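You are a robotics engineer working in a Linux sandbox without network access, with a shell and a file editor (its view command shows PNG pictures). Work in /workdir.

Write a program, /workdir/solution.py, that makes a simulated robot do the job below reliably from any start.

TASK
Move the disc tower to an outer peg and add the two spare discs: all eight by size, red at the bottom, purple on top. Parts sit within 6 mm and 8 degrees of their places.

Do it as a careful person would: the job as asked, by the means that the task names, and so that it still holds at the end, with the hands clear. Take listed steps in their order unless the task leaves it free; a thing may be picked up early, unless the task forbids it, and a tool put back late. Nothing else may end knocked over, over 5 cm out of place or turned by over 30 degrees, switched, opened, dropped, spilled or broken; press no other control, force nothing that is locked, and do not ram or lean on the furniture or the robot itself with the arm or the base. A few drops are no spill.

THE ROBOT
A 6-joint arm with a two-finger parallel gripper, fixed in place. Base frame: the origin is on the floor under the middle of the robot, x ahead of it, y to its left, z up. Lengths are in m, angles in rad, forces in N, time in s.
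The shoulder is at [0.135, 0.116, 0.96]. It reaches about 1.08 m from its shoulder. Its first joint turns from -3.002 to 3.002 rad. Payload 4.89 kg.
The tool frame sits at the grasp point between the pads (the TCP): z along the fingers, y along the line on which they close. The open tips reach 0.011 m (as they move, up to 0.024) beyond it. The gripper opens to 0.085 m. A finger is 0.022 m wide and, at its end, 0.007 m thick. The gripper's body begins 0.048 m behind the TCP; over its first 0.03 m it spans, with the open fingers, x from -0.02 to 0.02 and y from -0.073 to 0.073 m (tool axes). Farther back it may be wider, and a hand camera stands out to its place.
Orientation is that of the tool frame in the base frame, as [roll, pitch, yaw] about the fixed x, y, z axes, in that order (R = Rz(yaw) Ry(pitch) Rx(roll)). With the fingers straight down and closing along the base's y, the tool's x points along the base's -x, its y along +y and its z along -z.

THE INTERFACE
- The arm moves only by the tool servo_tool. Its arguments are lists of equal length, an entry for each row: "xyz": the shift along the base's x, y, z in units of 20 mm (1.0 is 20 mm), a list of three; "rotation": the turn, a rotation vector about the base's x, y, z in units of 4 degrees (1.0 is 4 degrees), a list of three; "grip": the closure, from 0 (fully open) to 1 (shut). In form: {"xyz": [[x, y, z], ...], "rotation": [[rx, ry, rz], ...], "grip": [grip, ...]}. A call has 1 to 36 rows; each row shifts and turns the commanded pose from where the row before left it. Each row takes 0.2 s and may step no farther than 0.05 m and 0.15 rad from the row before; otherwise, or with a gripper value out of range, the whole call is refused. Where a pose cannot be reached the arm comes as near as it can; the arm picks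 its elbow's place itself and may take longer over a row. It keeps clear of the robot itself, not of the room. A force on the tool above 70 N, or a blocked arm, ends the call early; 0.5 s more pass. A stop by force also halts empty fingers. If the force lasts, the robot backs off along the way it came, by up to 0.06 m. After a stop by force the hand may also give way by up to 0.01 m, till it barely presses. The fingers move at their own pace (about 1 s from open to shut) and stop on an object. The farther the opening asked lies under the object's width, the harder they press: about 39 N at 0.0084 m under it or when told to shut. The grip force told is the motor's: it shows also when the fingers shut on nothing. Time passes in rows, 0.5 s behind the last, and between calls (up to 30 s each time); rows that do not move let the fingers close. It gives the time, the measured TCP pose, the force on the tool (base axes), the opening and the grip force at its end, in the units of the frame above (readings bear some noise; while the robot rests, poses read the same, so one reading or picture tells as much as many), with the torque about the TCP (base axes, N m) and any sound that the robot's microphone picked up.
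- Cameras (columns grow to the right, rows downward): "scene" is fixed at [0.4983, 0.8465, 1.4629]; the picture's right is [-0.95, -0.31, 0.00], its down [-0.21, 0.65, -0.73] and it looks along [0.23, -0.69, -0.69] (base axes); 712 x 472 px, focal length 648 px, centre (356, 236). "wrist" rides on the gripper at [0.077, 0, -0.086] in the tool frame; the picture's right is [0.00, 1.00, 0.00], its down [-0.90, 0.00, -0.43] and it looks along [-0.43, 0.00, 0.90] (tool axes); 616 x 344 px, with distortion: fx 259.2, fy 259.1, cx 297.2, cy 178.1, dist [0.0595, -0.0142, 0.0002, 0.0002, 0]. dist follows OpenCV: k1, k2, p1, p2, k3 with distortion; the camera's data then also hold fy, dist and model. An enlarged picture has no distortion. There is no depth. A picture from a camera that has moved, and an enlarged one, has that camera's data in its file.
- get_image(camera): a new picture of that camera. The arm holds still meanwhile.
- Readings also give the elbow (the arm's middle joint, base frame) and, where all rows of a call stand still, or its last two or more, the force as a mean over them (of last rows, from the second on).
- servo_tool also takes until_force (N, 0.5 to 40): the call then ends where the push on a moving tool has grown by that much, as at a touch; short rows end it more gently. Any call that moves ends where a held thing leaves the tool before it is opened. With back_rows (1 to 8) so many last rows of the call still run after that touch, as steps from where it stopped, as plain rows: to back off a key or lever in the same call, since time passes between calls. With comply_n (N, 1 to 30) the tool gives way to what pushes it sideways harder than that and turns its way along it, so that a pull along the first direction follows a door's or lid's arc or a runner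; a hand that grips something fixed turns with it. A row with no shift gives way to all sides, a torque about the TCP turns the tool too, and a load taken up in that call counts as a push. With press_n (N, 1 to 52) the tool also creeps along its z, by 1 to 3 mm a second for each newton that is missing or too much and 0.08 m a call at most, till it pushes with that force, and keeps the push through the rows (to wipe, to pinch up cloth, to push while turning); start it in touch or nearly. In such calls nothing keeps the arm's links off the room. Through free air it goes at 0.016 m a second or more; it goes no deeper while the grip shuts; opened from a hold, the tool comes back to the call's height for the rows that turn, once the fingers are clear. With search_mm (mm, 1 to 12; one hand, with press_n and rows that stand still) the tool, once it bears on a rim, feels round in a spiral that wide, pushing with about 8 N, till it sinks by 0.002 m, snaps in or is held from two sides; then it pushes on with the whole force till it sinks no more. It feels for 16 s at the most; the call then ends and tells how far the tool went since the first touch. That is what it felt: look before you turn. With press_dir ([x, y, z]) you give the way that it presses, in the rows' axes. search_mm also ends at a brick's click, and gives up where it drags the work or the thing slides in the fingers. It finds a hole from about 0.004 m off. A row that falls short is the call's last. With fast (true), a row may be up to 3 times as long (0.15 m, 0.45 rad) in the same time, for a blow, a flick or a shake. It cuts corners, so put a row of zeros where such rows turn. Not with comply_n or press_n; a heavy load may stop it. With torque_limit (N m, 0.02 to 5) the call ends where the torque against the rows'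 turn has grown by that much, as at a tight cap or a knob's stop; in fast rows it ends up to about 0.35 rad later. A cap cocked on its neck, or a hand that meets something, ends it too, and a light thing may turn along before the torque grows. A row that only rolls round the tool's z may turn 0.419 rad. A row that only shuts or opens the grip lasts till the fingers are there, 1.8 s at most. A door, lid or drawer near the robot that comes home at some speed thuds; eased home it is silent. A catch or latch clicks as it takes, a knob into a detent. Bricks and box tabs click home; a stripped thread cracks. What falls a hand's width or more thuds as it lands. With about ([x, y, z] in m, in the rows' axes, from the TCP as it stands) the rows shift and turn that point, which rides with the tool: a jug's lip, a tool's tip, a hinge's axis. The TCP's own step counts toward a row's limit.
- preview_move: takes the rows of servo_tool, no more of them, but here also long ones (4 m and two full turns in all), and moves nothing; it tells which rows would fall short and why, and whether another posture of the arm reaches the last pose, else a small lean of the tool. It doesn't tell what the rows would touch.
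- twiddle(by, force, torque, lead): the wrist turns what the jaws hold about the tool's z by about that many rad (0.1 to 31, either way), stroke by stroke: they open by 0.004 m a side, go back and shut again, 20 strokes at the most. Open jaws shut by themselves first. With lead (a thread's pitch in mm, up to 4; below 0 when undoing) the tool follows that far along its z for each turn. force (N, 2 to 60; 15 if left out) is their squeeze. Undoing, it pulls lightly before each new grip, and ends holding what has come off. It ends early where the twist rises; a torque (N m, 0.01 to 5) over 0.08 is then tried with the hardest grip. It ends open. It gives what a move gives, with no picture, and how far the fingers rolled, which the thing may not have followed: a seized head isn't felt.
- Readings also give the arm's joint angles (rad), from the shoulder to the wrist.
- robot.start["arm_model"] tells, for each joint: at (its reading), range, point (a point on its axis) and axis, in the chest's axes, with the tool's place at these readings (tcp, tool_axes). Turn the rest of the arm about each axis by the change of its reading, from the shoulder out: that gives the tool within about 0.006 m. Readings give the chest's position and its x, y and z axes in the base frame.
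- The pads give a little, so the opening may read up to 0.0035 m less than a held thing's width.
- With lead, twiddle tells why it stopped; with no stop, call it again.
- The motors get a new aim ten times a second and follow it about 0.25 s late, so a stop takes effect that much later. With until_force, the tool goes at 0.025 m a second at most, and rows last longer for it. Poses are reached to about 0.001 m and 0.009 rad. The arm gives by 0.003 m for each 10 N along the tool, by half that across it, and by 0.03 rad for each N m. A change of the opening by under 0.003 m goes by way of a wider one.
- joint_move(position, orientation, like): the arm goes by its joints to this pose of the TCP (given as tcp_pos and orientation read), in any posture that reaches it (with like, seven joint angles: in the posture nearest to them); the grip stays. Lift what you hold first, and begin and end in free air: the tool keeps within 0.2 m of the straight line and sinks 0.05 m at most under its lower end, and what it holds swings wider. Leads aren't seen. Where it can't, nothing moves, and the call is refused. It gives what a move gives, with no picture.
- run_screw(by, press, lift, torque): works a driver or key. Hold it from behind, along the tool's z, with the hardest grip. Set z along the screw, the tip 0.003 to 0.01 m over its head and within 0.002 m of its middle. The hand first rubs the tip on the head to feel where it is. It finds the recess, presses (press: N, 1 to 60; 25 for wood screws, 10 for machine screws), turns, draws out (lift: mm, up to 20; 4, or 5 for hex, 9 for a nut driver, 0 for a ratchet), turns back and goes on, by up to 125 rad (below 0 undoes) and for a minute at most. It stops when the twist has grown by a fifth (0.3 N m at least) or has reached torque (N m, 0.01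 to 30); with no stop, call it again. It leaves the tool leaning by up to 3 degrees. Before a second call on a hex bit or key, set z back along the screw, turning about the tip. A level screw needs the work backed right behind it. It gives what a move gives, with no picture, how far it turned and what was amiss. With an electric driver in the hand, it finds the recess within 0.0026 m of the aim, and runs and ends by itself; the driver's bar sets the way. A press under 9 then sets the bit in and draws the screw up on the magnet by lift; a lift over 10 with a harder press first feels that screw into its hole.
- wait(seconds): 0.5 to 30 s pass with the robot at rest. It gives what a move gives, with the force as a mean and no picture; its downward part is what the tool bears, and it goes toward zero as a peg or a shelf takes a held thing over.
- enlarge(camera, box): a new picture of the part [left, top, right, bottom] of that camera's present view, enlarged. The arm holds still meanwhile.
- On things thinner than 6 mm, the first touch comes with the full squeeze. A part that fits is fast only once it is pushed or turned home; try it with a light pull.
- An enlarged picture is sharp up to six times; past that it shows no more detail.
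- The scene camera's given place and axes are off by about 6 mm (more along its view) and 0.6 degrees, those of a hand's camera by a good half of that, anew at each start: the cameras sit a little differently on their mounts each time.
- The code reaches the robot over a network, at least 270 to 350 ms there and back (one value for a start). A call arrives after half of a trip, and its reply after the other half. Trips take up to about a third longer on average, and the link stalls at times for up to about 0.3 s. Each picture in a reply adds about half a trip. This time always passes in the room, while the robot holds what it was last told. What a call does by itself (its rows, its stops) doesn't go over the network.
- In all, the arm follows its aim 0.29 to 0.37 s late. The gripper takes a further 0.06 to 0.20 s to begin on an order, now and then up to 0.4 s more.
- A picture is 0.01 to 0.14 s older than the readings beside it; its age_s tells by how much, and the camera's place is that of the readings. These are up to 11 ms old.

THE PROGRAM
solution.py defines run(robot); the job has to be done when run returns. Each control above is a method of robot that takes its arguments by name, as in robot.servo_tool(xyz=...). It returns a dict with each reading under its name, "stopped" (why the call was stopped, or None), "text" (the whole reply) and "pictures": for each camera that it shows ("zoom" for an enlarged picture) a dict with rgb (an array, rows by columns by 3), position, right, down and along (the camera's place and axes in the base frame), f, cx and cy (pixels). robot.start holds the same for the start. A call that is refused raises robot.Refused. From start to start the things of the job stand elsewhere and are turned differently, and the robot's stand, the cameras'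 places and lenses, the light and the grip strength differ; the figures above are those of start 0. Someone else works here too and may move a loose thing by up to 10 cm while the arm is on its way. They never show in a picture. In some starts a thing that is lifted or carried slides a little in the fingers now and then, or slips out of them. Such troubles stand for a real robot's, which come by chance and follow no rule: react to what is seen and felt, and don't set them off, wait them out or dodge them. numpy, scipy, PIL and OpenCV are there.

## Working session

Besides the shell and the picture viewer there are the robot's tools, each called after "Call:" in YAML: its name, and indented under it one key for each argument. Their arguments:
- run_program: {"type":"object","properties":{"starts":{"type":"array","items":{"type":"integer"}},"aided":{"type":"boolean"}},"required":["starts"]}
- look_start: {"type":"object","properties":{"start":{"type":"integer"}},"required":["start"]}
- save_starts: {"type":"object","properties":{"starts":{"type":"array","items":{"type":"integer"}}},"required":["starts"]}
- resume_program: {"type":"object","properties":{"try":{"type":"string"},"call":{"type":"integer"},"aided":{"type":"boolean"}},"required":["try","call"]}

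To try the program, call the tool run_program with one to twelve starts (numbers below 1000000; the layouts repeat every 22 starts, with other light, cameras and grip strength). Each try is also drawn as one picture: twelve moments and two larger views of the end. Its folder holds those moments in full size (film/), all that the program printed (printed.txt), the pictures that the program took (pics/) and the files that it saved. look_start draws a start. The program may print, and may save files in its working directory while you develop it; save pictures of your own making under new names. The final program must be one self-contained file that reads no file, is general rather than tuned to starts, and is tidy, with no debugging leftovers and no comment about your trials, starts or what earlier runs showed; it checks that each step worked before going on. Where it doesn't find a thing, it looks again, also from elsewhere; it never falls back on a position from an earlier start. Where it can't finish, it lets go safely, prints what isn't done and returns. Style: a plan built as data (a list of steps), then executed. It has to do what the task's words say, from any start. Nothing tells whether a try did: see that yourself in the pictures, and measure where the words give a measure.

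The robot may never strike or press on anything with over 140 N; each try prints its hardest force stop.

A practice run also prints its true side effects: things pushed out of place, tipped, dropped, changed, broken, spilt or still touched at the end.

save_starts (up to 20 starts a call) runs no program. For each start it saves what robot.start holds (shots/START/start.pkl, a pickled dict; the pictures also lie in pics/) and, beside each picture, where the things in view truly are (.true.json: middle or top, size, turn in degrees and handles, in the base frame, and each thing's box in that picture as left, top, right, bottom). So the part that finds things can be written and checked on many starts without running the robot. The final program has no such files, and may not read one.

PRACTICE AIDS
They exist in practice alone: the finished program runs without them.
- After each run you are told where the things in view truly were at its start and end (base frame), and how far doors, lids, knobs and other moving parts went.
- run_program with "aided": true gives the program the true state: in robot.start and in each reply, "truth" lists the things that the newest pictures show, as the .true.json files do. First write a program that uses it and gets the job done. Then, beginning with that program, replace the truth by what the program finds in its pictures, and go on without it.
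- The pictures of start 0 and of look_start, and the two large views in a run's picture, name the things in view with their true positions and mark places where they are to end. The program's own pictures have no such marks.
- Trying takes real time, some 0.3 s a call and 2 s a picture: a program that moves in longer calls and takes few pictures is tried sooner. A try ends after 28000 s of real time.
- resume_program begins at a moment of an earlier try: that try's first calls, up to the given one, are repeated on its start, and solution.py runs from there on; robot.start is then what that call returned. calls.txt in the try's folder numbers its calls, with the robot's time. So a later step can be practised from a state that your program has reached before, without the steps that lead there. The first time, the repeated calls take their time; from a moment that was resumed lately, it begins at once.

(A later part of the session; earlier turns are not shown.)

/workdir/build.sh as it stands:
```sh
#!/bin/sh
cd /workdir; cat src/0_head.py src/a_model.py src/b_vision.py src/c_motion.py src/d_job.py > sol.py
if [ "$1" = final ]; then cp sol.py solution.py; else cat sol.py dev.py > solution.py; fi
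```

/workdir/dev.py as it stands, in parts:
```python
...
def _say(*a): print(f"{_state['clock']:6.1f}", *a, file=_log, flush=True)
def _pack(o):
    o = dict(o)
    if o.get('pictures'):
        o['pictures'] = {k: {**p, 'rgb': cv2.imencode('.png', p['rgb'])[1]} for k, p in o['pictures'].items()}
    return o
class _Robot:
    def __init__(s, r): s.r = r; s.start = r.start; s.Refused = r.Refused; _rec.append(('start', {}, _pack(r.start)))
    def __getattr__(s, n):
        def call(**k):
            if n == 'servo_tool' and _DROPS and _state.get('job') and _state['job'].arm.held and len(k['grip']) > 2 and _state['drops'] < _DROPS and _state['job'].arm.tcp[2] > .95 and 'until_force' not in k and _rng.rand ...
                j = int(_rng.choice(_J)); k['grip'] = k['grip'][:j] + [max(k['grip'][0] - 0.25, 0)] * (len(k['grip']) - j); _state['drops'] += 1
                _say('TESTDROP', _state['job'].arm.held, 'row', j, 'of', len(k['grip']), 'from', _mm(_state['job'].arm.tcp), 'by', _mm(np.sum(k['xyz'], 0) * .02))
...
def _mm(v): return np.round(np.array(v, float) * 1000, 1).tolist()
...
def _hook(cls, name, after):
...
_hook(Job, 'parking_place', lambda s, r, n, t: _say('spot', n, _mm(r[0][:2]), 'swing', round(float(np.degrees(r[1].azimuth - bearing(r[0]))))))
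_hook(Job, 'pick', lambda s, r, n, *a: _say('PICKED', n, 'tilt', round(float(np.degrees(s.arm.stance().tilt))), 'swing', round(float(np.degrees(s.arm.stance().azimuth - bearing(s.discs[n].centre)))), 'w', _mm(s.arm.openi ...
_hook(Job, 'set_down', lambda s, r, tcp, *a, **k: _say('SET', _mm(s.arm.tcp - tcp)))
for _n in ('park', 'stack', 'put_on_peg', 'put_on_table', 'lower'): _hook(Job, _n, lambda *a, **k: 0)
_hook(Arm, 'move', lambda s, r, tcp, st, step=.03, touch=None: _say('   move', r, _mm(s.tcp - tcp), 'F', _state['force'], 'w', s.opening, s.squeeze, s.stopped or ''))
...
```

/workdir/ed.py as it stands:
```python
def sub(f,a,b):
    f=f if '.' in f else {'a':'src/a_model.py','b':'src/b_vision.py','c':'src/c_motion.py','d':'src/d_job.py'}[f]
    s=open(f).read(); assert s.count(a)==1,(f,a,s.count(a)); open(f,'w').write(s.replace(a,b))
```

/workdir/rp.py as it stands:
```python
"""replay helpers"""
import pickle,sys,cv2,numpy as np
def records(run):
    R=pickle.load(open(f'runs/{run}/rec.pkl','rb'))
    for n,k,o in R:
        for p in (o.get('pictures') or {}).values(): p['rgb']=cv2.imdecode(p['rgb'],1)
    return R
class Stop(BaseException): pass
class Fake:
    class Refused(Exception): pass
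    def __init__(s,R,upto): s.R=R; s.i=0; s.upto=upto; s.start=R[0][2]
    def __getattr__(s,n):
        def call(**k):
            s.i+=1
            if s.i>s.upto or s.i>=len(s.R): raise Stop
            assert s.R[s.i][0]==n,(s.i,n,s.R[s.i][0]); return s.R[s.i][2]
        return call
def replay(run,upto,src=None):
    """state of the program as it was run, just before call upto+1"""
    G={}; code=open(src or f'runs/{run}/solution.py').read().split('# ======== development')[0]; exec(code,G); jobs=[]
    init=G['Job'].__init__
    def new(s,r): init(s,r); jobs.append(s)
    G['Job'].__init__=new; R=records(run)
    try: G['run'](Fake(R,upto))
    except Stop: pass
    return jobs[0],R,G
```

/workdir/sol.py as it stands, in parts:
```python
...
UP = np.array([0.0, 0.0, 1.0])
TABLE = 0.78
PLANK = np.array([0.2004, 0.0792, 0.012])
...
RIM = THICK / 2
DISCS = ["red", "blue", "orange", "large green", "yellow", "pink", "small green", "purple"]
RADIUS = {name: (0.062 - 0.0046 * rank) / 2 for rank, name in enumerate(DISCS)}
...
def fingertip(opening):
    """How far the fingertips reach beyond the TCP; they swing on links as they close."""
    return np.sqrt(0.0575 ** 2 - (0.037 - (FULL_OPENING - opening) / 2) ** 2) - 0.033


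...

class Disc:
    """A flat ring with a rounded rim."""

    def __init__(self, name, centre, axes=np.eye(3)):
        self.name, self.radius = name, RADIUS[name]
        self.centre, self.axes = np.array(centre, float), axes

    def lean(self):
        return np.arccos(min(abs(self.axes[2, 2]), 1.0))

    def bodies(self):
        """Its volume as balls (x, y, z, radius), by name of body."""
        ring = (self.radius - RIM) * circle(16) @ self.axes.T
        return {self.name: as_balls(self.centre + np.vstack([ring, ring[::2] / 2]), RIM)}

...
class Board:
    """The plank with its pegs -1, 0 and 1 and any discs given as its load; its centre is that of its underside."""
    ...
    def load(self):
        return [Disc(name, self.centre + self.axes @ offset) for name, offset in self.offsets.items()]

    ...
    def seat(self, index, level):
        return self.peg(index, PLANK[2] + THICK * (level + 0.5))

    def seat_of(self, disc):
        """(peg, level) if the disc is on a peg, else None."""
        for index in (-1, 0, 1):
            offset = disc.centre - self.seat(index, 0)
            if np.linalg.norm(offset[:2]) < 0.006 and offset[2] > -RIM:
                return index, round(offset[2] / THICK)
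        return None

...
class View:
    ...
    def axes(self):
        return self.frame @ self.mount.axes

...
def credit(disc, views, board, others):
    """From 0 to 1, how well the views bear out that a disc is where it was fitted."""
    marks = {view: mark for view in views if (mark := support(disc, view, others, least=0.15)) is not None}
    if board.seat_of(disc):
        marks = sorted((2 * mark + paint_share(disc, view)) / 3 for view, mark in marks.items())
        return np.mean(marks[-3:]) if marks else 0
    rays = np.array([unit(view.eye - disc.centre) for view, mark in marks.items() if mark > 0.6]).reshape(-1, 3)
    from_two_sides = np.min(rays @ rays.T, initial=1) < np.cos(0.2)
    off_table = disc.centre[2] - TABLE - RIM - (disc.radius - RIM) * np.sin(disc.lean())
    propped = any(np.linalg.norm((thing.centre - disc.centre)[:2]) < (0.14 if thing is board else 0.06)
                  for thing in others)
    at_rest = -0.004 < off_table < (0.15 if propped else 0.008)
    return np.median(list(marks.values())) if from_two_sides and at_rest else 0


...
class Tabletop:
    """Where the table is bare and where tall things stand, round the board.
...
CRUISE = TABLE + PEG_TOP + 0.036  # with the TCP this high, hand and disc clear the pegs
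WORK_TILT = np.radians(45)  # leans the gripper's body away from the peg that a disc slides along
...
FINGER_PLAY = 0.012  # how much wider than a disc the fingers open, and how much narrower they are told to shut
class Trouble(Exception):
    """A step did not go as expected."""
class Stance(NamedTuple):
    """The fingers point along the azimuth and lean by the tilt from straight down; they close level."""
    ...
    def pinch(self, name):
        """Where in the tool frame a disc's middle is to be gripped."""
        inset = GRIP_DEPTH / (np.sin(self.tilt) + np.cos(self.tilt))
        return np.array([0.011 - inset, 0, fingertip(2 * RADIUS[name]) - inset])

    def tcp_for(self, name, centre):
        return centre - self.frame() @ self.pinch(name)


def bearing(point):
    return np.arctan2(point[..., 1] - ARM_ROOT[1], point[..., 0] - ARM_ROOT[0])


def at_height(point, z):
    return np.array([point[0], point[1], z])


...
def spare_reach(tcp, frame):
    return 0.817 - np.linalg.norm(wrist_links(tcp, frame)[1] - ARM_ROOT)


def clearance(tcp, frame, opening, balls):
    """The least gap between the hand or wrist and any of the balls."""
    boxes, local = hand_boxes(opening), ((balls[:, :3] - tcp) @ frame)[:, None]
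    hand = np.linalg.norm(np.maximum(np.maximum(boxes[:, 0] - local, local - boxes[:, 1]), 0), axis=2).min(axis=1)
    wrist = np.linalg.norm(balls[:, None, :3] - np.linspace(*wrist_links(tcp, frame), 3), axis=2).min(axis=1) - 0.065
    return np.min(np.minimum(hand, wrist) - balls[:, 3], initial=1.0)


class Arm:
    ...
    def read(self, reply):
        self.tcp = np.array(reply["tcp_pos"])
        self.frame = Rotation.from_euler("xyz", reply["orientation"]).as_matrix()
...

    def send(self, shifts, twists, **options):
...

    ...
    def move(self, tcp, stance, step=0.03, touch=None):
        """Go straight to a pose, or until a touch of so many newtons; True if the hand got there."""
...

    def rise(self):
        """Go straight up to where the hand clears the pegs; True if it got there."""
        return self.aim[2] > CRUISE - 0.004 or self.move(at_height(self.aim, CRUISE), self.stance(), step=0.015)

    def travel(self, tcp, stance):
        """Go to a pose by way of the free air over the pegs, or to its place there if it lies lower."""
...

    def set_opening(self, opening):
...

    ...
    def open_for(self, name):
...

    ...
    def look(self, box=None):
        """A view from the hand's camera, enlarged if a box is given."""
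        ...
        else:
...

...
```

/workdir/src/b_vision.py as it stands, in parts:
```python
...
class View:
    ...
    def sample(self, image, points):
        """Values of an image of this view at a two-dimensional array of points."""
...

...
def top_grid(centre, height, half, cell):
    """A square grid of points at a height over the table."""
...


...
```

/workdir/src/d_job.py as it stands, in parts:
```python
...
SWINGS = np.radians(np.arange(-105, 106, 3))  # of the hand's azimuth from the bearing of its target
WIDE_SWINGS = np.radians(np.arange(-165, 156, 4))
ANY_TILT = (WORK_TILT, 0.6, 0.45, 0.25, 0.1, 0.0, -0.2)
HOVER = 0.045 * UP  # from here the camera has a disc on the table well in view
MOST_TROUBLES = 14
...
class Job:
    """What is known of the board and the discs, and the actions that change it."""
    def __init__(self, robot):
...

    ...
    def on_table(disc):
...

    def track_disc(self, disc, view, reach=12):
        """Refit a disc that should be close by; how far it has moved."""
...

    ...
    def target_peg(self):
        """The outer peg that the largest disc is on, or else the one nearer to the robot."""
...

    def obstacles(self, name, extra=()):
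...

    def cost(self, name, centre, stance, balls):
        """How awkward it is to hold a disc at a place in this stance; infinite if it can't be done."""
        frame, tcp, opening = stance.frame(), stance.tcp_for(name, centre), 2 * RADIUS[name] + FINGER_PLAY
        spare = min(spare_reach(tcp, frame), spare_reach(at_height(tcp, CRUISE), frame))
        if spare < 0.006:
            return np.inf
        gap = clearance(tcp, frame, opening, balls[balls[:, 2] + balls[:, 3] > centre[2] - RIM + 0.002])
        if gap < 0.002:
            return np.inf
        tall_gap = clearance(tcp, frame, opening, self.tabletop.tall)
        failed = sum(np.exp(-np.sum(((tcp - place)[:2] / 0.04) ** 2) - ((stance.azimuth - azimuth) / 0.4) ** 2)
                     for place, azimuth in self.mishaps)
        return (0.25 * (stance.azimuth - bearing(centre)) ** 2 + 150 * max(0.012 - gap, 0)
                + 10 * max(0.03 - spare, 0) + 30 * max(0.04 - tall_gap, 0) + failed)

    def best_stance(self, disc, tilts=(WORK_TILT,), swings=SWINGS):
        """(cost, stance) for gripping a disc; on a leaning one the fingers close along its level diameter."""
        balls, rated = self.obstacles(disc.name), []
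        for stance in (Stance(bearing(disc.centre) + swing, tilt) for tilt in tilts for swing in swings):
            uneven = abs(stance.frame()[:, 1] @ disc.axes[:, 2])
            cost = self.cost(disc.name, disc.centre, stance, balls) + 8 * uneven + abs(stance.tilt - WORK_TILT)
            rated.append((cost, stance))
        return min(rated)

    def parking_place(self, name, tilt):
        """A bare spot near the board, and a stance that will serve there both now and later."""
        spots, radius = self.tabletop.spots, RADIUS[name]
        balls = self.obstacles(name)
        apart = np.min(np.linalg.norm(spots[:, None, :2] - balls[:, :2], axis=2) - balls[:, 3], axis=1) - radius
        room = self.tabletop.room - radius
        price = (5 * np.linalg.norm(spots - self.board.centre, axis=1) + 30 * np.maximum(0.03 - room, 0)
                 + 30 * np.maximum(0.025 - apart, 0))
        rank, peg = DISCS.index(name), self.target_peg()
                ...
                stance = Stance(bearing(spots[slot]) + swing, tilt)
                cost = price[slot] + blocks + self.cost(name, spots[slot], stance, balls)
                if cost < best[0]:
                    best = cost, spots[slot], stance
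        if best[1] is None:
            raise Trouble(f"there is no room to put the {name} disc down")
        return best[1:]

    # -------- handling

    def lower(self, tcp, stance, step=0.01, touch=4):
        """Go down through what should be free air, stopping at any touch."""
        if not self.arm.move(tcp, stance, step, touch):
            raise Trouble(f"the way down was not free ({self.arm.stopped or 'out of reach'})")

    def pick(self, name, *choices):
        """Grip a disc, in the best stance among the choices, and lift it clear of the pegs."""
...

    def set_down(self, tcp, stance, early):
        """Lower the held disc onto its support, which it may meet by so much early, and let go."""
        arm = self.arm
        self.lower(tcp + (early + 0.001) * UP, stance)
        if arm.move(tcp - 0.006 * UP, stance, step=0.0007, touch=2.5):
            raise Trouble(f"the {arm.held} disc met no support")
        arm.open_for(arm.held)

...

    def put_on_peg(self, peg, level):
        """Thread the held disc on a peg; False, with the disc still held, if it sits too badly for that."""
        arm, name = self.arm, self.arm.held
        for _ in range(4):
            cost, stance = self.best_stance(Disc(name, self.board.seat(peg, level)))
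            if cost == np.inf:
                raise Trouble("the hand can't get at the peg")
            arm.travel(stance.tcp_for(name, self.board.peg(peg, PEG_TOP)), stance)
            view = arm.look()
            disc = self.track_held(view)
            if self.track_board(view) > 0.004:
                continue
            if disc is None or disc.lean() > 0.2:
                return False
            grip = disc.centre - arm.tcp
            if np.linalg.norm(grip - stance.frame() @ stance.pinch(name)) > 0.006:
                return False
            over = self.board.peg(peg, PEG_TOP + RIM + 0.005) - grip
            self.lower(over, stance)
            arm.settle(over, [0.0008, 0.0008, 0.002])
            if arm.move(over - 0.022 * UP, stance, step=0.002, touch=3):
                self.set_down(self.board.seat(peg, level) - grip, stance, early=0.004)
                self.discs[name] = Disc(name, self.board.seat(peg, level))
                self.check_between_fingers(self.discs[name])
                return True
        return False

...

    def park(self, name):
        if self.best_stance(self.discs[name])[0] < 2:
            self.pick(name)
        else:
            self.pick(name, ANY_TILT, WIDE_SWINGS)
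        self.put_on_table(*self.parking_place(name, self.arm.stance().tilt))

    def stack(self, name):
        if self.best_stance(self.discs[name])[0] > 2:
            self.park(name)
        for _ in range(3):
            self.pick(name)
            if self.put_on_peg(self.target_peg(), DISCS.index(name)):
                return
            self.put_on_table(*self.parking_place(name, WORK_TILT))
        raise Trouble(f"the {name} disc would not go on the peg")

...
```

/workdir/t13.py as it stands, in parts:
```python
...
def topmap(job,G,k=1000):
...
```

```bash
cd /workdir && cp -r src src_before_drag && python - <<'E'
from ed import sub
sub('a','''    def bodies(self):
        """Its volume as balls''','''    def half_height(self):
        return RIM + (self.radius - RIM) * np.sin(self.lean())

    def bodies(self):
        """Its volume as balls''')
sub('a','''class Disc:
''','''def higher_than(balls, z):
    return balls[balls[:, 2] + balls[:, 3] > z]


def gaps_from_above(points, balls):
    """Each point's distance from the nearest ball, as seen from above."""
    return np.min(np.linalg.norm(points[:, None, :2] - balls[:, :2], axis=2) - balls[:, 3], axis=1)


class Disc:
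''')
sub('b','off_table = disc.centre[2] - TABLE - RIM - (disc.radius - RIM) * np.sin(disc.lean())','off_table = disc.centre[2] - disc.half_height() - TABLE')
sub('c','''        return centre - self.frame() @ self.pinch(name)
''','''        return centre - self.frame() @ self.pinch(name)

    def tcp_atop(self, centre):
        """Where the TCP is when the lower edge of the shut fingertips rests on a disc."""
        return centre + RIM * UP - self.frame() @ [0.011, 0, fingertip(0)]
''')
sub('c','''    def rise(self):
''','''    def wipe(self, shift, force):
        """Slide the fingertips along by a shift while they press down with so many newtons."""
        self.send([shift / 30] * 30, [np.zeros(3)] * 30, press_n=force, press_dir=[0, 0, -1])
        self.aim, self.readings = self.tcp, 1

    def rise(self):
''')
s=open('src/d_job.py').read()
a=s.index('    def cost(self, name, centre, stance, balls):'); b=s.index('    def best_stance(')
s=s[:a]+'''    def pose_cost(self, tcp, stance, opening, balls):
        """How awkward a pose of the hand is; infinite if it is out of reach or collides."""
        frame = stance.frame()
        spare = min(spare_reach(tcp, frame), spare_reach(at_height(tcp, CRUISE), frame))
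        if spare < 0.006 or (gap := clearance(tcp, frame, opening, balls)) < 0.002:
            return np.inf
        tall_gap = clearance(tcp, frame, opening, self.tabletop.tall)
        failed = sum(np.exp(-np.sum(((tcp - place)[:2] / 0.04) ** 2))
                     * (0.5 + np.exp(-((stance.azimuth - azimuth) / 0.4) ** 2)) for place, azimuth in self.mishaps)
        return (0.25 * (stance.azimuth - bearing(tcp)) ** 2 + 150 * max(0.012 - gap, 0)
                + 10 * max(0.03 - spare, 0) + 30 * max(0.04 - tall_gap, 0) + failed)

    def grip_cost(self, name, centre, stance, balls):
        """How awkward it is to have the open fingers round a disc at a place."""
        return self.pose_cost(stance.tcp_for(name, centre), stance, 2 * RADIUS[name] + FINGER_PLAY,
                              higher_than(balls, centre[2] - RIM + 0.002))

'''+s[b:]
s=s.replace('''cost = self.cost(disc.name, disc.centre, stance, balls) + 8 * uneven + abs(stance.tilt - WORK_TILT)
            rated.append((cost, stance))''','''cost = self.grip_cost(disc.name, disc.centre, stance, balls)
            rated.append((cost + 8 * uneven + abs(stance.tilt - WORK_TILT), stance))''')
a=s.index('    def parking_place('); b=s.index('    # -------- handling')
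s=s[:a]+'''    def free_spots(self, name, near):
        """Bare spots for a disc as (price, spot), cheapest first: those near a place and with room to spare."""
        spots, room = self.tabletop.spots, self.tabletop.room - RADIUS[name]
        apart = gaps_from_above(spots, self.obstacles(name)) - RADIUS[name]
        price = (5 * np.linalg.norm(spots - near, axis=1) + 30 * np.maximum(0.03 - room, 0)
                 + 30 * np.maximum(0.025 - apart, 0))
        return [(price[slot], spots[slot]) for slot in np.argsort(price) if room[slot] > 0.006 and apart[slot] > 0.012]

    def parking_place(self, name, tilt):
        """A bare spot near the board, and a stance that will serve there both now and later."""
        rank, peg = DISCS.index(name), self.target_peg()
        pile = [Disc(below, self.board.seat(peg, level)) for level, below in enumerate(DISCS[:rank])]
        balls = self.obstacles(name, pile)
        waiting = [(disc, self.best_stance(disc, swings=SWINGS[::5])) for disc in self.discs.values()
                   if self.on_table(disc) and DISCS.index(disc.name) < rank]
        best = np.inf, None, None
        for price, spot in self.free_spots(name, self.board.centre):
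            if price > best[0]:
                break
            parked = Disc(name, spot).bodies()[name]
            blocks = sum(self.grip_cost(disc.name, disc.centre, stance, parked) > cost + 0.1
                         for disc, (cost, stance) in waiting)
            for stance in (Stance(bearing(spot) + swing, tilt) for swing in SWINGS[10:-10:5]):
                cost = price + blocks + self.grip_cost(name, spot, stance, balls)
                if cost < best[0]:
                    best = cost, spot, stance
        if best[1] is None:
            raise Trouble(f"there is no room to put the {name} disc down")
        return best[1:]

    def dragging_place(self, disc):
        """A bare spot that a disc can slide straight to and a stance to drag it there in, or None."""
        balls = self.obstacles(disc.name)
        beside = higher_than(balls, disc.centre[2] - disc.half_height() + 0.002)
        above = higher_than(balls, disc.centre[2] + RIM - 0.002)
        stances = [Stance(bearing(disc.centre) + swing, tilt) for tilt in DRAG_TILTS for swing in WIDE_SWINGS[::2]]
        rated = sorted((self.pose_cost(stance.tcp_atop(disc.centre), stance, 0, above), stance) for stance in stances)
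        best = np.inf, None, None
        for price, spot in self.free_spots(disc.name, disc.centre)[:600:3]:
            way = np.linspace(disc.centre, at_height(spot, disc.centre[2]), 8)
            gaps = gaps_from_above(way, beside) - disc.radius
            if price + rated[0][0] > best[0] or gaps.min() < min(gaps[0], 0.003) - 0.001:
                continue
            price += self.best_stance(Disc(disc.name, spot), swings=SWINGS[::5])[0]
            for _, stance in rated[:6]:
                cost = price + max(self.pose_cost(stance.tcp_atop(point), stance, 0, above) for point in way)
                if cost < best[0]:
                    best = cost, spot, stance
        return best[1:] if best[0] < np.inf else None

'''+s[b:]
a=s.index('    def set_down('); b=s.index('    def put_on_peg(')
s=s[:a]+'''    def touch_down(self, tcp, stance, early):
        """Go down to a touch, which is expected at this place or by so much earlier."""
        self.lower(tcp + (early + 0.001) * UP, stance)
        if self.arm.move(tcp - 0.006 * UP, stance, step=0.0007, touch=2.5):
            raise Trouble("the hand felt no touch where there should have been one")

    def put_on_table(self, spot, stance):
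        arm, name = self.arm, self.arm.held
        arm.travel(stance.tcp_for(name, spot), stance)
        self.touch_down(stance.tcp_for(name, spot), stance, early=self.discs[name].half_height() - RIM + 0.005)
        arm.open_for(name)
        disc = self.discs[name] = Disc(name, spot)
        arm.move(stance.tcp_for(name, spot + HOVER), stance, step=0.015)
        self.track_disc(disc, arm.look(), reach=20)

    def drag(self, disc, spot, stance):
        """Slide a disc to a spot under the shut fingertips."""
        arm = self.arm
        arm.travel(stance.tcp_atop(disc.centre), stance)
        arm.set_opening(0)
        self.lower(stance.tcp_atop(disc.centre + HOVER), stance)
        if self.track_disc(disc, arm.look()) > 0.006:
            raise Trouble(f"the {disc.name} disc has moved")
        self.touch_down(stance.tcp_atop(disc.centre), stance, early=disc.half_height() - RIM + 0.004)
        arm.wipe(at_height(spot - disc.centre, 0), force=3)
        disc = self.discs[disc.name] = Disc(disc.name, spot)
        arm.move(arm.aim + HOVER, stance, step=0.015)
        self.track_disc(disc, arm.look(), reach=20)
        arm.rise()

'''+s[b:]
s=s.replace('''                self.set_down(self.board.seat(peg, level) - grip, stance, early=0.004)
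''','''                self.touch_down(self.board.seat(peg, level) - grip, stance, early=0.004)
                arm.open_for(name)
''')
a=s.index('    def park(self'); b=s.index('    def stack(self')
s=s[:a]+'''    def park(self, name):
        """Bring a disc to a bare spot: carry it, or drag it if the fingers have too little room round it."""
        disc = self.discs[name]
        choices = () if self.best_stance(disc)[0] < AWKWARD else (ANY_TILT, WIDE_SWINGS)
        cornered = not self.board.seat_of(disc) and self.best_stance(disc, *choices)[0] > CORNERED
        if cornered and (place := self.dragging_place(disc)):
            self.drag(disc, *place)
        else:
            self.pick(name, *choices)
            self.put_on_table(*self.parking_place(name, self.arm.stance().tilt))

'''+s[b:]
s=s.replace("[0] > 2:\n            self.park","[0] > AWKWARD:\n            self.park")
s=s.replace('''HOVER = 0.045''','''DRAG_TILTS = (0.2, 0.5, WORK_TILT)
AWKWARD, CORNERED = 2.0, 2.5  # costs of a grip above which any stance is tried, and above which dragging is better
HOVER = 0.045''')
open('src/d_job.py','w').write(s)
sub('dev.py',"_hook(Job, 'set_down', lambda s, r, tcp, *a, **k: _say('SET', _mm(s.arm.tcp - tcp)))","""_hook(Job, 'touch_down', lambda s, r, tcp, *a, **k: _say('SET', _mm(s.arm.tcp - tcp)))
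_hook(Job, 'dragging_place', lambda s, r, d: _say('DRAG', d.name, _mm(d.centre), r and (_mm(r[0][:2]), np.degrees([r[1].azimuth - bearing(d.centre), r[1].tilt]).round().tolist())))
_hook(Arm, 'wipe', lambda s, r, *a, **k: _say('WIPED', _mm(s.tcp), _state['force'], s.stopped, _rec[-1][2]['text'][:0]))""")
sub('dev.py',"for _n in ('park',","for _n in ('drag', 'park',")
sub('dev.py',"""def __init__(s, r): s.r = r; s.start = r.start; s.Refused = r.Refused; _rec.append(('start', {}, _pack(r.start)))""","""def __init__(s, r):
        s.r = r; s.start = r.start; s.Refused = r.Refused
        if set(s.start.get('pictures') or ()) != {'scene', 'wrist'} or 'tcp_pos' not in s.start:
            s.start = dict(r.wait(seconds=0.5)); s.start['pictures'] = {c: r.get_image(camera=c)['pictures'][c] for c in ('scene', 'wrist')}
        _rec.append(('start', {}, _pack(s.start)))""")
E
./build.sh; awk 'length>120{print FILENAME": "FNR}' sol.py
cat > t30.py <<'E'
from h import *
import sys,time
def job_of(f):
    S=pickle.load(open(f,'rb')); j=Job.__new__(Job); j.board=Board(*S['board']); j.discs={n:Disc(n,*v) for n,v in S['discs'].items()}
    j.tabletop=Tabletop.__new__(Tabletop); j.tabletop.__dict__.update(S['top']); j.mishaps=[]; return j
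def show(j,d):
    t=time.process_time(); dg=lambda s:np.degrees([s.azimuth-bearing(d.centre),s.tilt]).round().tolist()
    a=j.best_stance(d); b=j.best_stance(d,ANY_TILT,WIDE_SWINGS); p=j.dragging_place(d)
    tg=clearance(a[1].tcp_for(d.name,d.centre),a[1].frame(),2*d.radius+.012,j.tabletop.tall)
    print(d.name,d.centre.round(3),f'normal {a[0]:.2f}',dg(a[1]),f'tall {tg:.3f} wide {b[0]:.2f}',dg(b[1]),'drag',p and ((p[0]-d.centre).round(3),dg(p[1])),f'{time.process_time()-t:.0f}s')
if __name__=='__main__':
    j=job_of('/tmp/st_018_start106_193.pkl'); show(j,j.discs['yellow'])
    for n in ('yellow','pink','purple'):
      keep=j.discs[n]
      for x in (-.034,.034):
        for y in (-.015,0,.015):
            j.discs[n]=Disc(n,j.board.centre+j.board.axes@[x,y,PLANK[2]+RIM])
            if gaps_from_above(j.discs[n].centre[None],higher_than(j.obstacles(n),.794))[0]>RADIUS[n]-.001: show(j,j.discs[n])
      j.discs[n]=keep
E
python t30.py
```

```text
yellow [0.753 0.581 0.788] normal 1.79 [-42.0, 45.0] tall -0.015 wide 1.75 [-1.0, 45.0] drag (array([ 0.069, -0.079,  0.   ]), [-37.0, 11.0]) 14s
yellow [0.769 0.383 0.8  ] normal inf [-105.0, 45.0] tall 0.010 wide inf [-165.0, -11.0] drag (array([-0.116,  0.127, -0.012]), [-101.0, 45.0]) 8s
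yellow [0.767 0.369 0.8  ] normal inf [-105.0, 45.0] tall 0.018 wide inf [-165.0, -11.0] drag None 5s
yellow [0.765 0.354 0.8  ] normal inf [-105.0, 45.0] tall 0.028 wide inf [-165.0, -11.0] drag None 4s
pink [0.769 0.383 0.8  ] normal inf [-105.0, 45.0] tall 0.010 wide inf [-165.0, -11.0] drag (array([-0.124,  0.143, -0.012]), [-101.0, 45.0]) 8s
pink [0.767 0.369 0.8  ] normal inf [-105.0, 45.0] tall 0.017 wide inf [-165.0, -11.0] drag None 6s
pink [0.765 0.354 0.8  ] normal inf [-105.0, 45.0] tall 0.028 wide inf [-165.0, -11.0] drag None 3s
purple [0.769 0.383 0.8  ] normal inf [-105.0, 45.0] tall 0.010 wide inf [-165.0, -11.0] drag (array([-0.116,  0.135, -0.012]), [-101.0, 45.0]) 10s
purple [0.767 0.369 0.8  ] normal inf [-105.0, 45.0] tall 0.017 wide inf [-165.0, -11.0] drag (array([ 0.07 , -0.179, -0.012]), [51.0, 45.0]) 8s
purple [0.765 0.354 0.8  ] normal inf [-105.0, 45.0] tall 0.027 wide inf [-165.0, -11.0] drag (array([ 0.081, -0.148, -0.012]), [35.0, 45.0]) 7s
```

```bash
cd /workdir && python - <<'E'
from ed import sub
sub('d','''            if price + rated[0][0] > best[0] or gaps.min() < min(gaps[0], 0.003) - 0.001:
                continue
            price += self.best_stance(Disc(disc.name, spot), swings=SWINGS[::5])[0]
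            for _, stance in rated[:6]:
                cost =''','''            if price + rated[0][0] >= best[0] or gaps.min() < min(gaps[0], 0.003) - 0.001:
                continue
            price += self.best_stance(Disc(disc.name, spot), swings=SWINGS[::5])[0]
            for start_cost, stance in rated:
                if price + start_cost >= best[0]:
                    break
                cost =''')
sub('d','''        return (0.25 * (stance.azimuth - bearing(tcp)) ** 2 + 150 * max(0.012 - gap, 0)
                + 10 * max(0.03 - spare, 0) + 30 * max(0.04 - tall_gap, 0) + failed)''','''        return (0.25 * (stance.azimuth - bearing(tcp)) ** 2 + 150 * max(0.012 - gap, 0) + 10 * max(0.03 - spare, 0)
                + 30 * max(0.04 - tall_gap, 0) + 100 * max(0.005 - tall_gap, 0) + failed)''')
sub('dev.py',"'w', _mm(s.arm.opening - 2 * RADIUS[n])))","'w', _mm(s.arm.opening - 2 * RADIUS[n]), 'cost', round(float(s.best_stance(s.discs[n], *a)[0]), 2)))")
E
./build.sh; python t30.py
cat > t31.py <<'E'
# grip costs of the loose discs in the first survey of recorded runs
from t30 import *
import glob,h,sys; sys.modules["t20"]=h
for f in sorted(glob.glob('/tmp/sv_*.pkl')):
    V,b,P=pickle.load(open(f,'rb')); j=Job.__new__(Job); j.board=b; j.discs=P; j.mishaps=[]; j.tabletop=Tabletop(V,b,P.values()); s=f[8:-4]
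    for n in ('red','purple','blue'):
        if n in P:
            c,st=j.best_stance(P[n]); s+=f" {n} {c:.2f} tall {clearance(st.tcp_for(n,P[n].centre),st.frame(),2*RADIUS[n]+.012,j.tabletop.tall):.3f}"
    print(s)
E
python t31.py
```

```text
yellow [0.753 0.581 0.788] normal 3.79 [-42.0, 45.0] tall -0.015 wide 2.99 [-33.0, 6.0] drag (array([ 0.069, -0.079,  0.   ]), [-45.0, 11.0]) 5s
yellow [0.769 0.383 0.8  ] normal inf [-105.0, 45.0] tall 0.010 wide inf [-165.0, -11.0] drag (array([-0.116,  0.127, -0.012]), [-101.0, 45.0]) 6s
yellow [0.767 0.369 0.8  ] normal inf [-105.0, 45.0] tall 0.018 wide inf [-165.0, -11.0] drag None 3s
yellow [0.765 0.354 0.8  ] normal inf [-105.0, 45.0] tall 0.028 wide inf [-165.0, -11.0] drag None 4s
pink [0.769 0.383 0.8  ] normal inf [-105.0, 45.0] tall 0.010 wide inf [-165.0, -11.0] drag (array([-0.124,  0.143, -0.012]), [-101.0, 45.0]) 6s
pink [0.767 0.369 0.8  ] normal inf [-105.0, 45.0] tall 0.017 wide inf [-165.0, -11.0] drag None 4s
pink [0.765 0.354 0.8  ] normal inf [-105.0, 45.0] tall 0.028 wide inf [-165.0, -11.0] drag None 4s
purple [0.769 0.383 0.8  ] normal inf [-105.0, 45.0] tall 0.010 wide inf [-165.0, -11.0] drag (array([-0.116,  0.135, -0.012]), [-101.0, 45.0]) 7s
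purple [0.767 0.369 0.8  ] normal inf [-105.0, 45.0] tall 0.017 wide inf [-165.0, -11.0] drag (array([ 0.07 , -0.179, -0.012]), [51.0, 45.0]) 5s
purple [0.765 0.354 0.8  ] normal inf [-105.0, 45.0] tall 0.027 wide inf [-165.0, -11.0] drag (array([ 0.081, -0.148, -0.012]), [35.0, 45.0]) 7s
012_start0 red 0.00 tall 0.150 purple 0.00 tall 0.251 blue 1.25 tall 0.082
012_start1 red 0.03 tall 0.041 purple 1.04 tall 0.020 blue 1.53 tall 0.040
012_start10 red 0.00 tall 0.053 purple 1.06 tall 0.022 blue 3.88 tall -0.006
012_start11 red 0.40 tall 0.028 purple 0.00 tall 0.106 blue 1.53 tall 0.035
012_start12 red 3.65 tall -0.015 purple 0.00 tall 0.042 blue 1.85 tall 0.029
012_start2 red 3.65 tall -0.015 purple 0.00 tall 0.096 blue 1.91 tall 0.044
012_start4 red 0.00 tall 0.041 purple 0.01 tall 0.043 blue 2.61 tall 0.004
012_start7 red 1.07 tall 0.020 purple 0.00 tall 0.054 blue 2.96 tall 0.004
014_start14 red 0.00 tall 0.111 purple 0.00 tall 0.041 blue 2.20 tall 0.105
015_start26 red 0.00 tall 0.042 purple 0.01 tall 0.114 blue 2.57 tall 0.005
015_start28 red 0.00 tall 0.063 purple 0.00 tall 0.240 blue 1.29 tall 0.142
015_start29 red 0.67 tall 0.030 purple 0.00 tall 0.054 blue 2.97 tall 0.004
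015_start30 red 0.00 tall 0.070 purple 0.65 tall 0.039 blue 2.19 tall 0.013
015_start31 red 0.02 tall 0.040 purple 0.00 tall 0.230 blue 1.71 tall 0.144
015_start32 red 0.00 tall 0.053 purple 0.00 tall 0.279 blue 1.35 tall 0.175
015_start33 red 0.61 tall 0.022 purple 0.00 tall 0.091 blue 1.48 tall 0.040
015_start34 red 0.57 tall 0.039 purple 0.00 tall 0.095 blue 1.46 tall 0.042
016_start37 red 0.02 tall 0.040 purple 0.00 tall 0.096 blue 2.48 tall 0.005
016_start38 red 0.00 tall 0.145 purple 3.65 tall -0.015 blue 1.87 tall 0.040
016_start39 red 0.00 tall 0.058 purple 0.23 tall 0.260 blue 1.33 tall 0.107
016_start40 red 0.08 tall 0.040 purple 0.00 tall 0.210 blue 1.58 tall 0.161
017_start41 red 1.20 tall 0.028 purple 0.00 tall 0.104 blue 4.34 tall -0.009
017_start42 red 0.61 tall 0.025 purple 0.00 tall 0.208 blue 1.86 tall 0.148
017_start43 red 1.93 tall 0.005 purple 0.10 tall 0.040 blue 1.76 tall 0.030
```

```bash
cd /workdir && cat > t32.py <<'E'
from t30 import *
import glob,h,sys; sys.modules["t20"]=h
from t13 import topmap
ims=[]
for n in sys.argv[1:]:
    V,b,P=pickle.load(open(f'/tmp/sv_{n}.pkl','rb')); j=Job.__new__(Job); j.board=b; j.discs=P; j.mishaps=[]; j.tabletop=Tabletop(V,b,P.values())
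    im=topmap(j,None); 
    grid=top_grid(b.centre,.002,.38,.001)[::-1,::-1].transpose(1,0,2)[:760,:760].copy()
    bg=(V[0].sample(V[0].rgb,grid)*255).astype(np.uint8)[...,::-1]
    im=cv2.addWeighted(im,.5,np.ascontiguousarray(bg),.8,0); cv2.putText(im,n,(5,20),0,.7,(0,255,255),2); ims.append(cv2.resize(im,(600,600)))
cv2.imwrite('t.png',np.vstack([np.hstack(ims[:3]),np.hstack(ims[3:])]))
E
python t32.py 012_start12 012_start2 016_start38 017_start41 012_start10 017_start43
```

```text
(no output)
```

View /workdir/t.png

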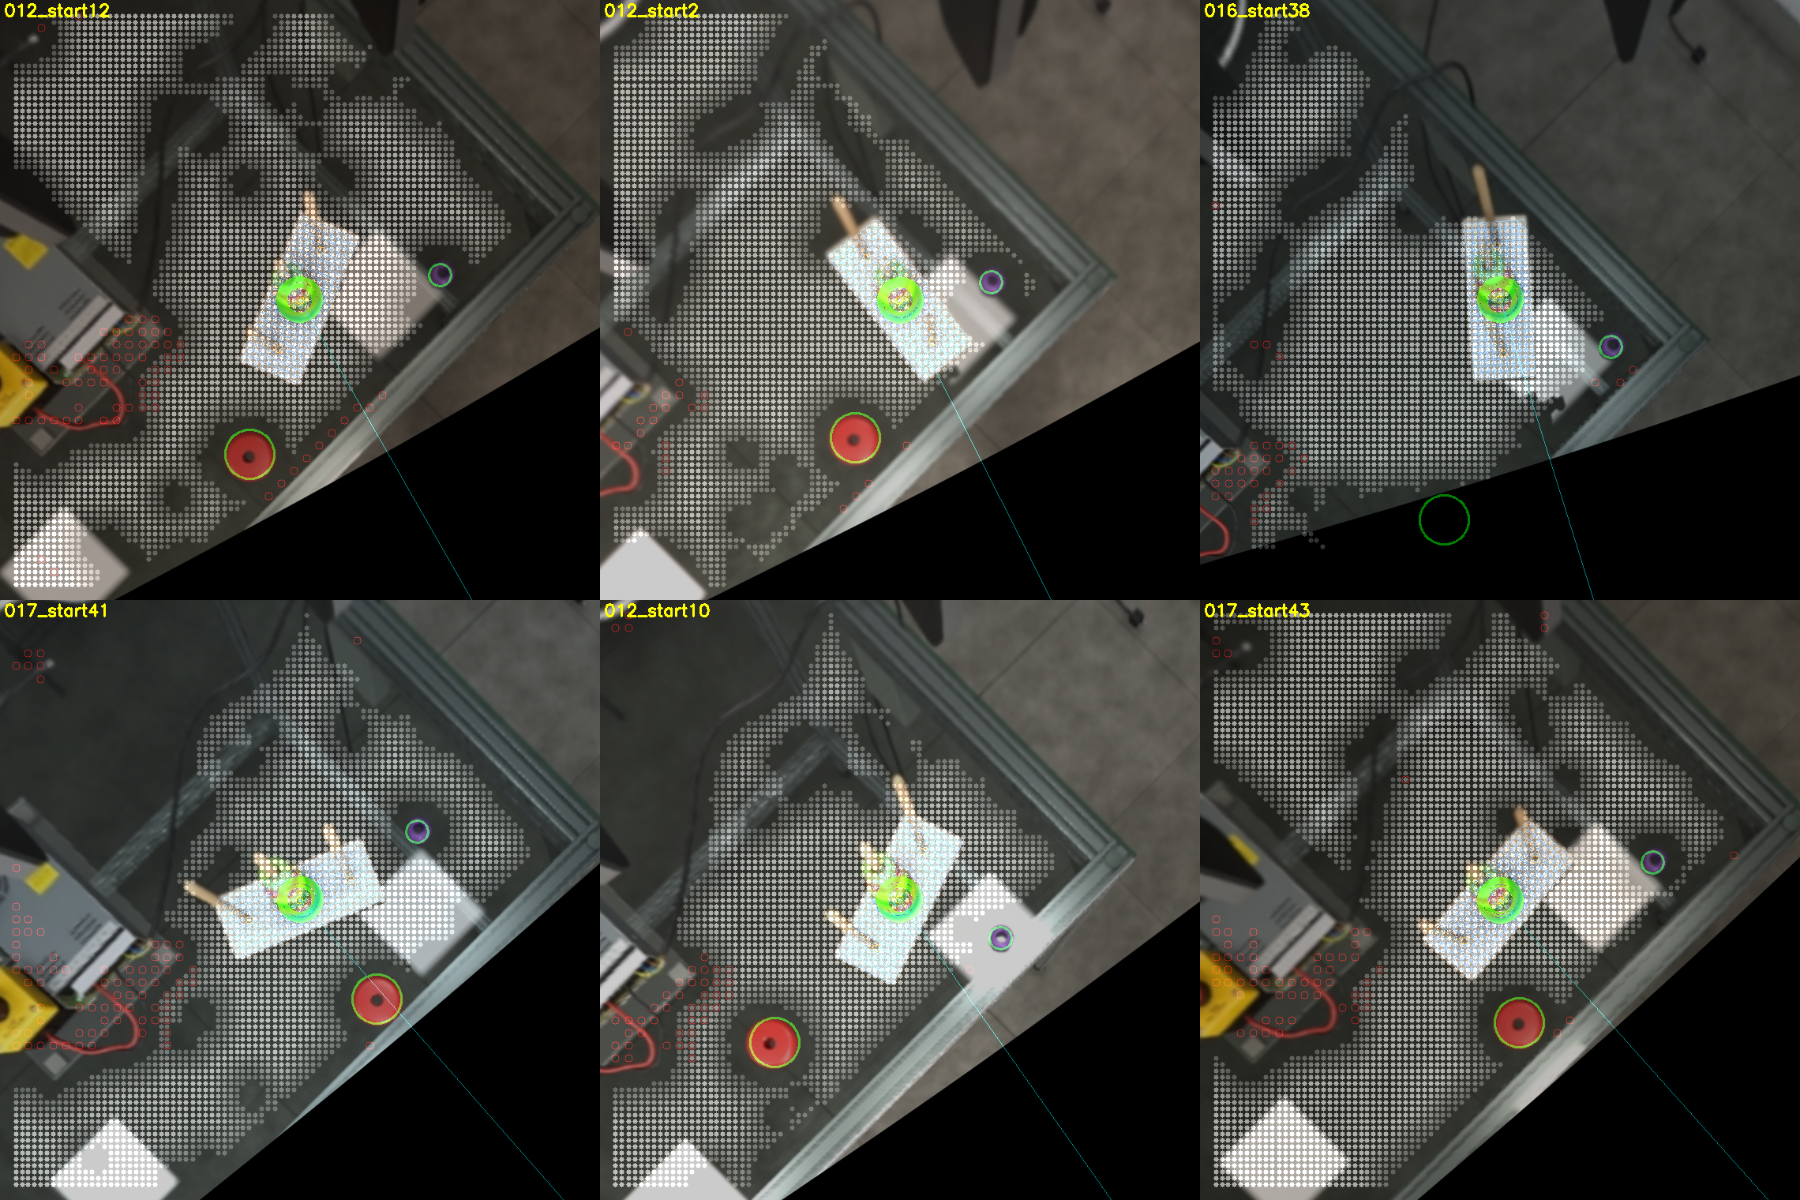

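```bash
cd /workdir && python - <<'E'
from ed import sub
sub('b','(9, 9))[::8, ::8] > 0.3]','(19, 19))[::8, ::8] > 0.3]')
E
./build.sh; python t31.py; python t32.py 012_start12 012_start2 016_start38 017_start41 012_start10 017_start43
```

```text
012_start0 red 0.00 tall 0.155 purple 0.00 tall 0.261 blue 1.25 tall 0.091
012_start1 red 0.00 tall 0.042 purple 0.82 tall 0.015 blue 1.48 tall 0.049
012_start10 red 0.00 tall 0.057 purple 0.00 tall 0.280 blue 1.35 tall 0.175
012_start11 red 0.00 tall 0.041 purple 0.00 tall 0.292 blue 1.37 tall 0.135
012_start12 red 1.72 tall 0.011 purple 0.00 tall 0.096 blue 1.51 tall 0.042
012_start2 red 0.00 tall 0.143 purple 0.00 tall 0.311 blue 1.80 tall 0.105
012_start4 red 0.00 tall 0.041 purple 0.01 tall 0.103 blue 2.61 tall 0.004
012_start7 red 0.00 tall 0.059 purple 0.00 tall 0.054 blue 2.78 tall 0.007
014_start14 red 0.00 tall 0.111 purple 0.00 tall 0.280 blue 2.20 tall 0.138
015_start26 red 0.00 tall 0.042 purple 0.01 tall 0.114 blue 2.57 tall 0.005
015_start28 red 0.00 tall 0.063 purple 0.00 tall 0.240 blue 1.29 tall 0.142
015_start29 red 0.00 tall 0.041 purple 0.00 tall 0.054 blue 2.79 tall 0.006
015_start30 red 0.00 tall 0.080 purple 0.00 tall 0.041 blue 2.19 tall 0.013
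015_start31 red 0.00 tall 0.064 purple 0.00 tall 0.244 blue 1.71 tall 0.160
015_start32 red 0.00 tall 0.056 purple 0.00 tall 0.279 blue 1.35 tall 0.175
015_start33 red 0.07 tall 0.041 purple 0.00 tall 0.279 blue 1.37 tall 0.135
015_start34 red 0.00 tall 0.099 purple 0.00 tall 0.273 blue 1.41 tall 0.122
016_start37 red 0.02 tall 0.040 purple 0.00 tall 0.111 blue 2.35 tall 0.010
016_start38 red 0.00 tall 0.151 purple 0.00 tall 0.335 blue 1.78 tall 0.272
016_start39 red 0.00 tall 0.067 purple 0.23 tall 0.260 blue 1.33 tall 0.107
016_start40 red 0.08 tall 0.040 purple 0.00 tall 0.231 blue 1.58 tall 0.161
017_start41 red 0.00 tall 0.194 purple 0.00 tall 0.253 blue 1.45 tall 0.089
017_start42 red 0.03 tall 0.041 purple 0.00 tall 0.288 blue 1.86 tall 0.161
017_start43 red 1.24 tall 0.027 purple 0.00 tall 0.108 blue 1.76 tall 0.030
```

View /workdir/t.png

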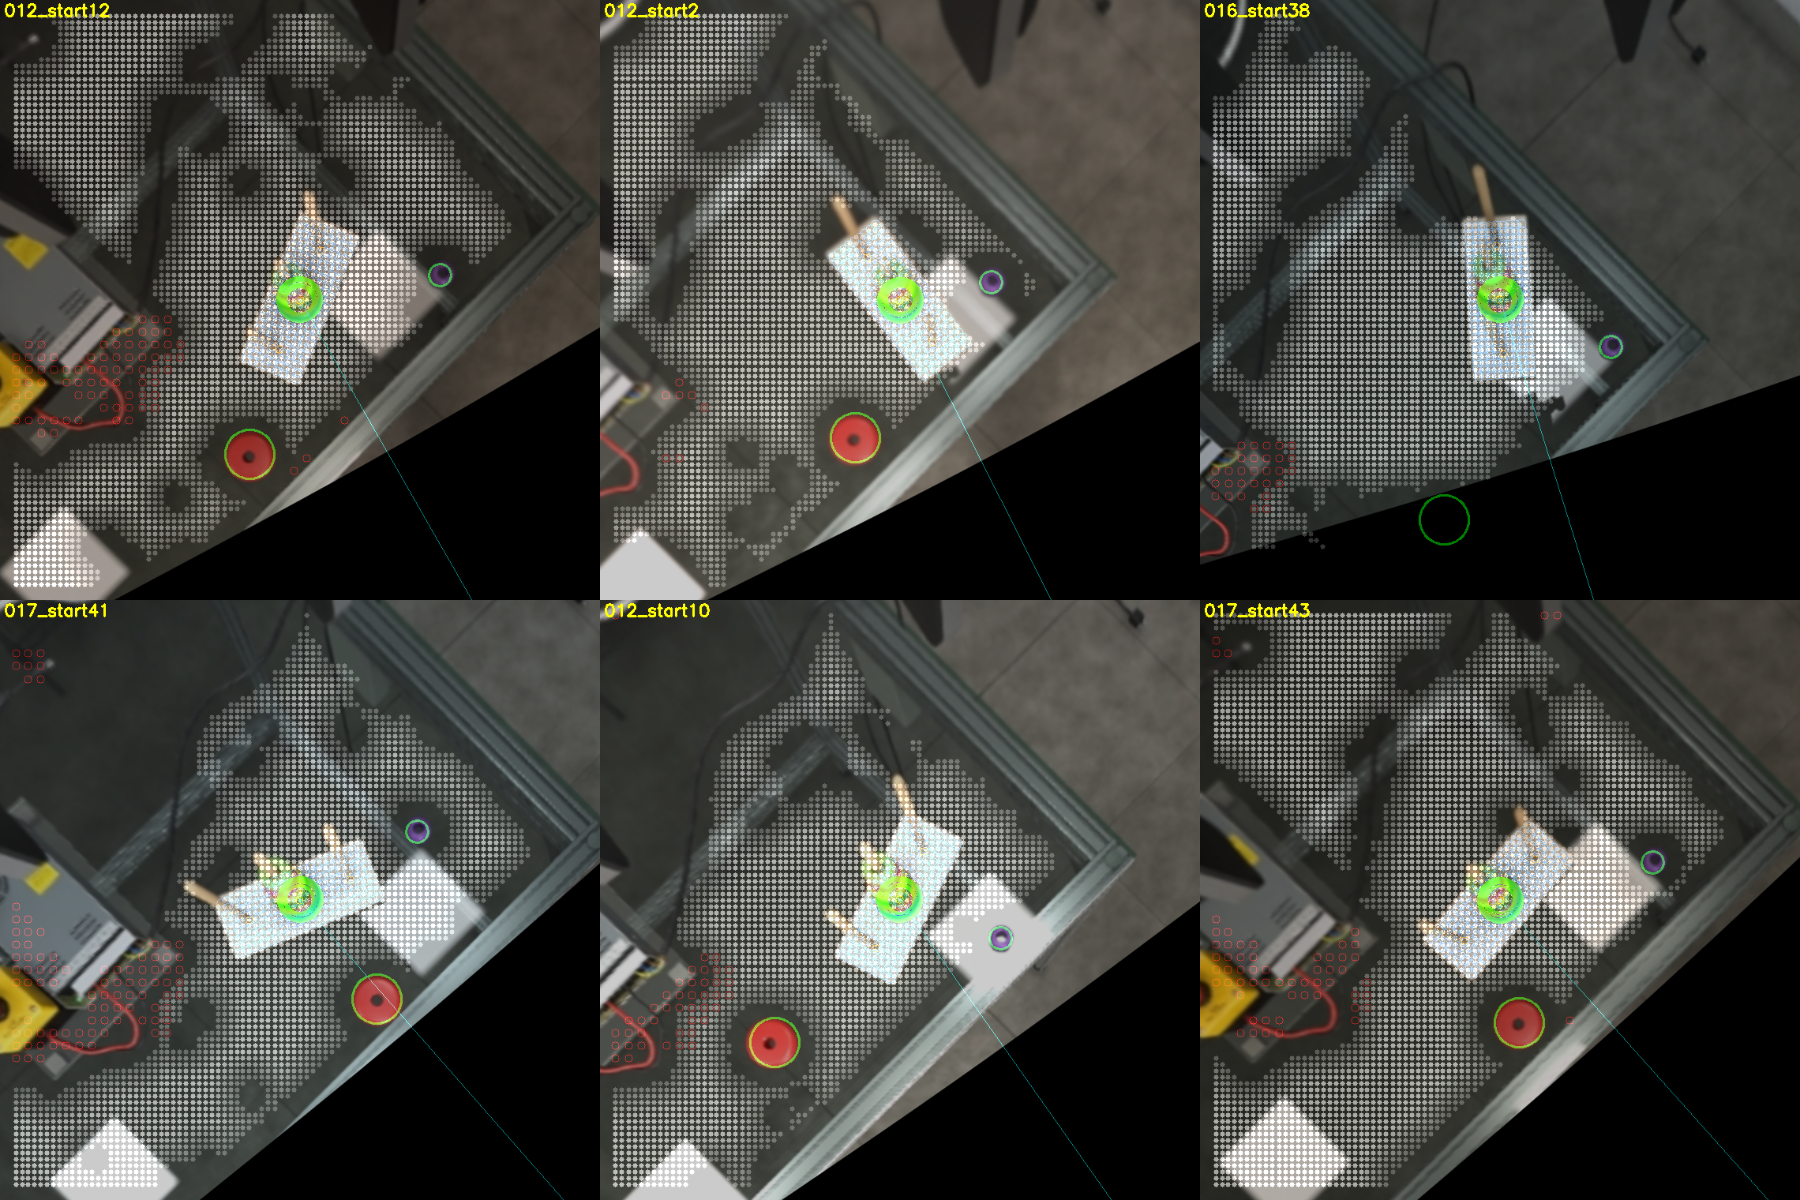

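Call:
resume_program:
  try: "018_start106"
  call: 193
  aided: false

```text
start 106: the program ran to its end; ended at 596 s after 31 calls; force stops 0; side effects: none; picture: runs/019_start106/film.png
truly, at the start (base frame, m): wooden peg board middle [0.734, 0.374, 0.852], turned -9.0 degrees; red disc middle [0.615, 0.514, 0.788], turned 43.0 degrees; blue disc middle [0.734, 0.374, 0.8], turned -7.0 degrees; orange disc middle [0.733, 0.375, 0.815], turned 10.0 degrees; large green disc middle [0.734, 0.374, 0.831], turned 27.0 degrees; yellow disc middle [0.734, 0.374, 0.846], turned 44.0 degrees; pink disc middle [0.733, 0.374, 0.861], turned 61.0 degrees; small green disc middle [0.734, 0.374, 0.876], turned 78.0 degrees; purple disc middle [0.84, 0.276, 0.788], turned 155.0 degrees
truly, at the end (base frame, m): wooden peg board middle [0.736, 0.374, 0.852], turned -8.0 degrees; yellow disc middle [0.829, 0.293, 0.795], turned -6.0 degrees; pink disc middle [0.772, 0.239, 0.788], turned -29.0 degrees; purple disc middle [0.844, 0.272, 0.788], turned 156.0 degrees
truly, parts that move: terminal cover turns from 0 (shut) to 85 (open) degrees: -0 at the start, -0 to -0 on the way, -0 at the end; red stop button slides from 0 (shut) to 4 (open) mm: 0 at the start, 0 to 0 on the way, 0 at the end
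Trouble: row 1 steps farther than a row can; nothing moved.
Trouble: row 1 steps farther than a row can; nothing moved.
Trouble: row 1 steps farther than a row can; nothing moved.
Trouble: row 1 steps farther than a row can; nothing moved.
Trouble: row 1 steps farther than a row can; nothing moved.
Trouble: row 1 steps farther than a row can; nothing moved.
Trouble: row 1 steps farther than a row can; nothing moved.
Trouble: row 1 steps farther than a row can; nothing moved.
Trouble: row 1 steps farther than a row can; nothing moved.
Trouble: row 1 steps farther than a row can; nothing moved.
Trouble: row 1 steps farther than a row can; nothing moved.
Trouble: row 1 steps farther than a row can; nothing moved.
Trouble: row 1 steps farther than a row can; nothing moved.
Trouble: row 1 steps farther than a row can; nothing moved.
Not done. Not stacked: red, blue, orange, large green, yellow, pink, small green, purple. Not found: red, blue, orange, large green, yellow, pink, small green, purple.
```

```bash
cd /workdir && head -20 runs/019_start106/log.txt | cut -c1-160; tail -35 runs/019_start106/calls.txt | head -14; python - <<'E'
import rp,numpy as np
R=rp.records('019_start106')
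for n,k,o in R[:8]:
    print(n,{a:(np.round(b,2).tolist()[:2] if a!='camera' else b) for a,b in k.items()},{a:o.get(a) for a in ('tcp_pos','orientation','width','stopped')}, list(o.get('pictures') or ()))
E
```

```text
   0.0 cpu 56.711391081
176 489.2 s get_image
177 490.9 s servo_tool
178 493.7 s servo_tool
179 496.7 s servo_tool
180 501.7 s servo_tool
181 502.0 s get_image
182 503.7 s servo_tool
183 507.2 s servo_tool
184 510.9 s servo_tool
185 511.3 s get_image
186 514.4 s servo_tool
187 514.6 s get_image
188 517.7 s servo_tool
189 518.0 s get_image
start {} {'tcp_pos': [0.7957, 0.1516, 1.1476], 'orientation': [-2.433, 0.337, -2.239], 'width': 0.0559, 'stopped': None} ['scene', 'wrist']
get_image {'camera': 'scene'} {'tcp_pos': None, 'orientation': None, 'width': None, 'stopped': None} ['scene']
get_image {'camera': 'scene'} {'tcp_pos': None, 'orientation': None, 'width': None, 'stopped': None} ['scene']
get_image {'camera': 'scene'} {'tcp_pos': None, 'orientation': None, 'width': None, 'stopped': None} ['scene']
get_image {'camera': 'scene'} {'tcp_pos': None, 'orientation': None, 'width': None, 'stopped': None} ['scene']
get_image {'camera': 'scene'} {'tcp_pos': None, 'orientation': None, 'width': None, 'stopped': None} ['scene']
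get_image {'camera': 'scene'} {'tcp_pos': None, 'orientation': None, 'width': None, 'stopped': None} ['scene']
get_image {'camera': 'scene'} {'tcp_pos': None, 'orientation': None, 'width': None, 'stopped': None} ['scene']
```

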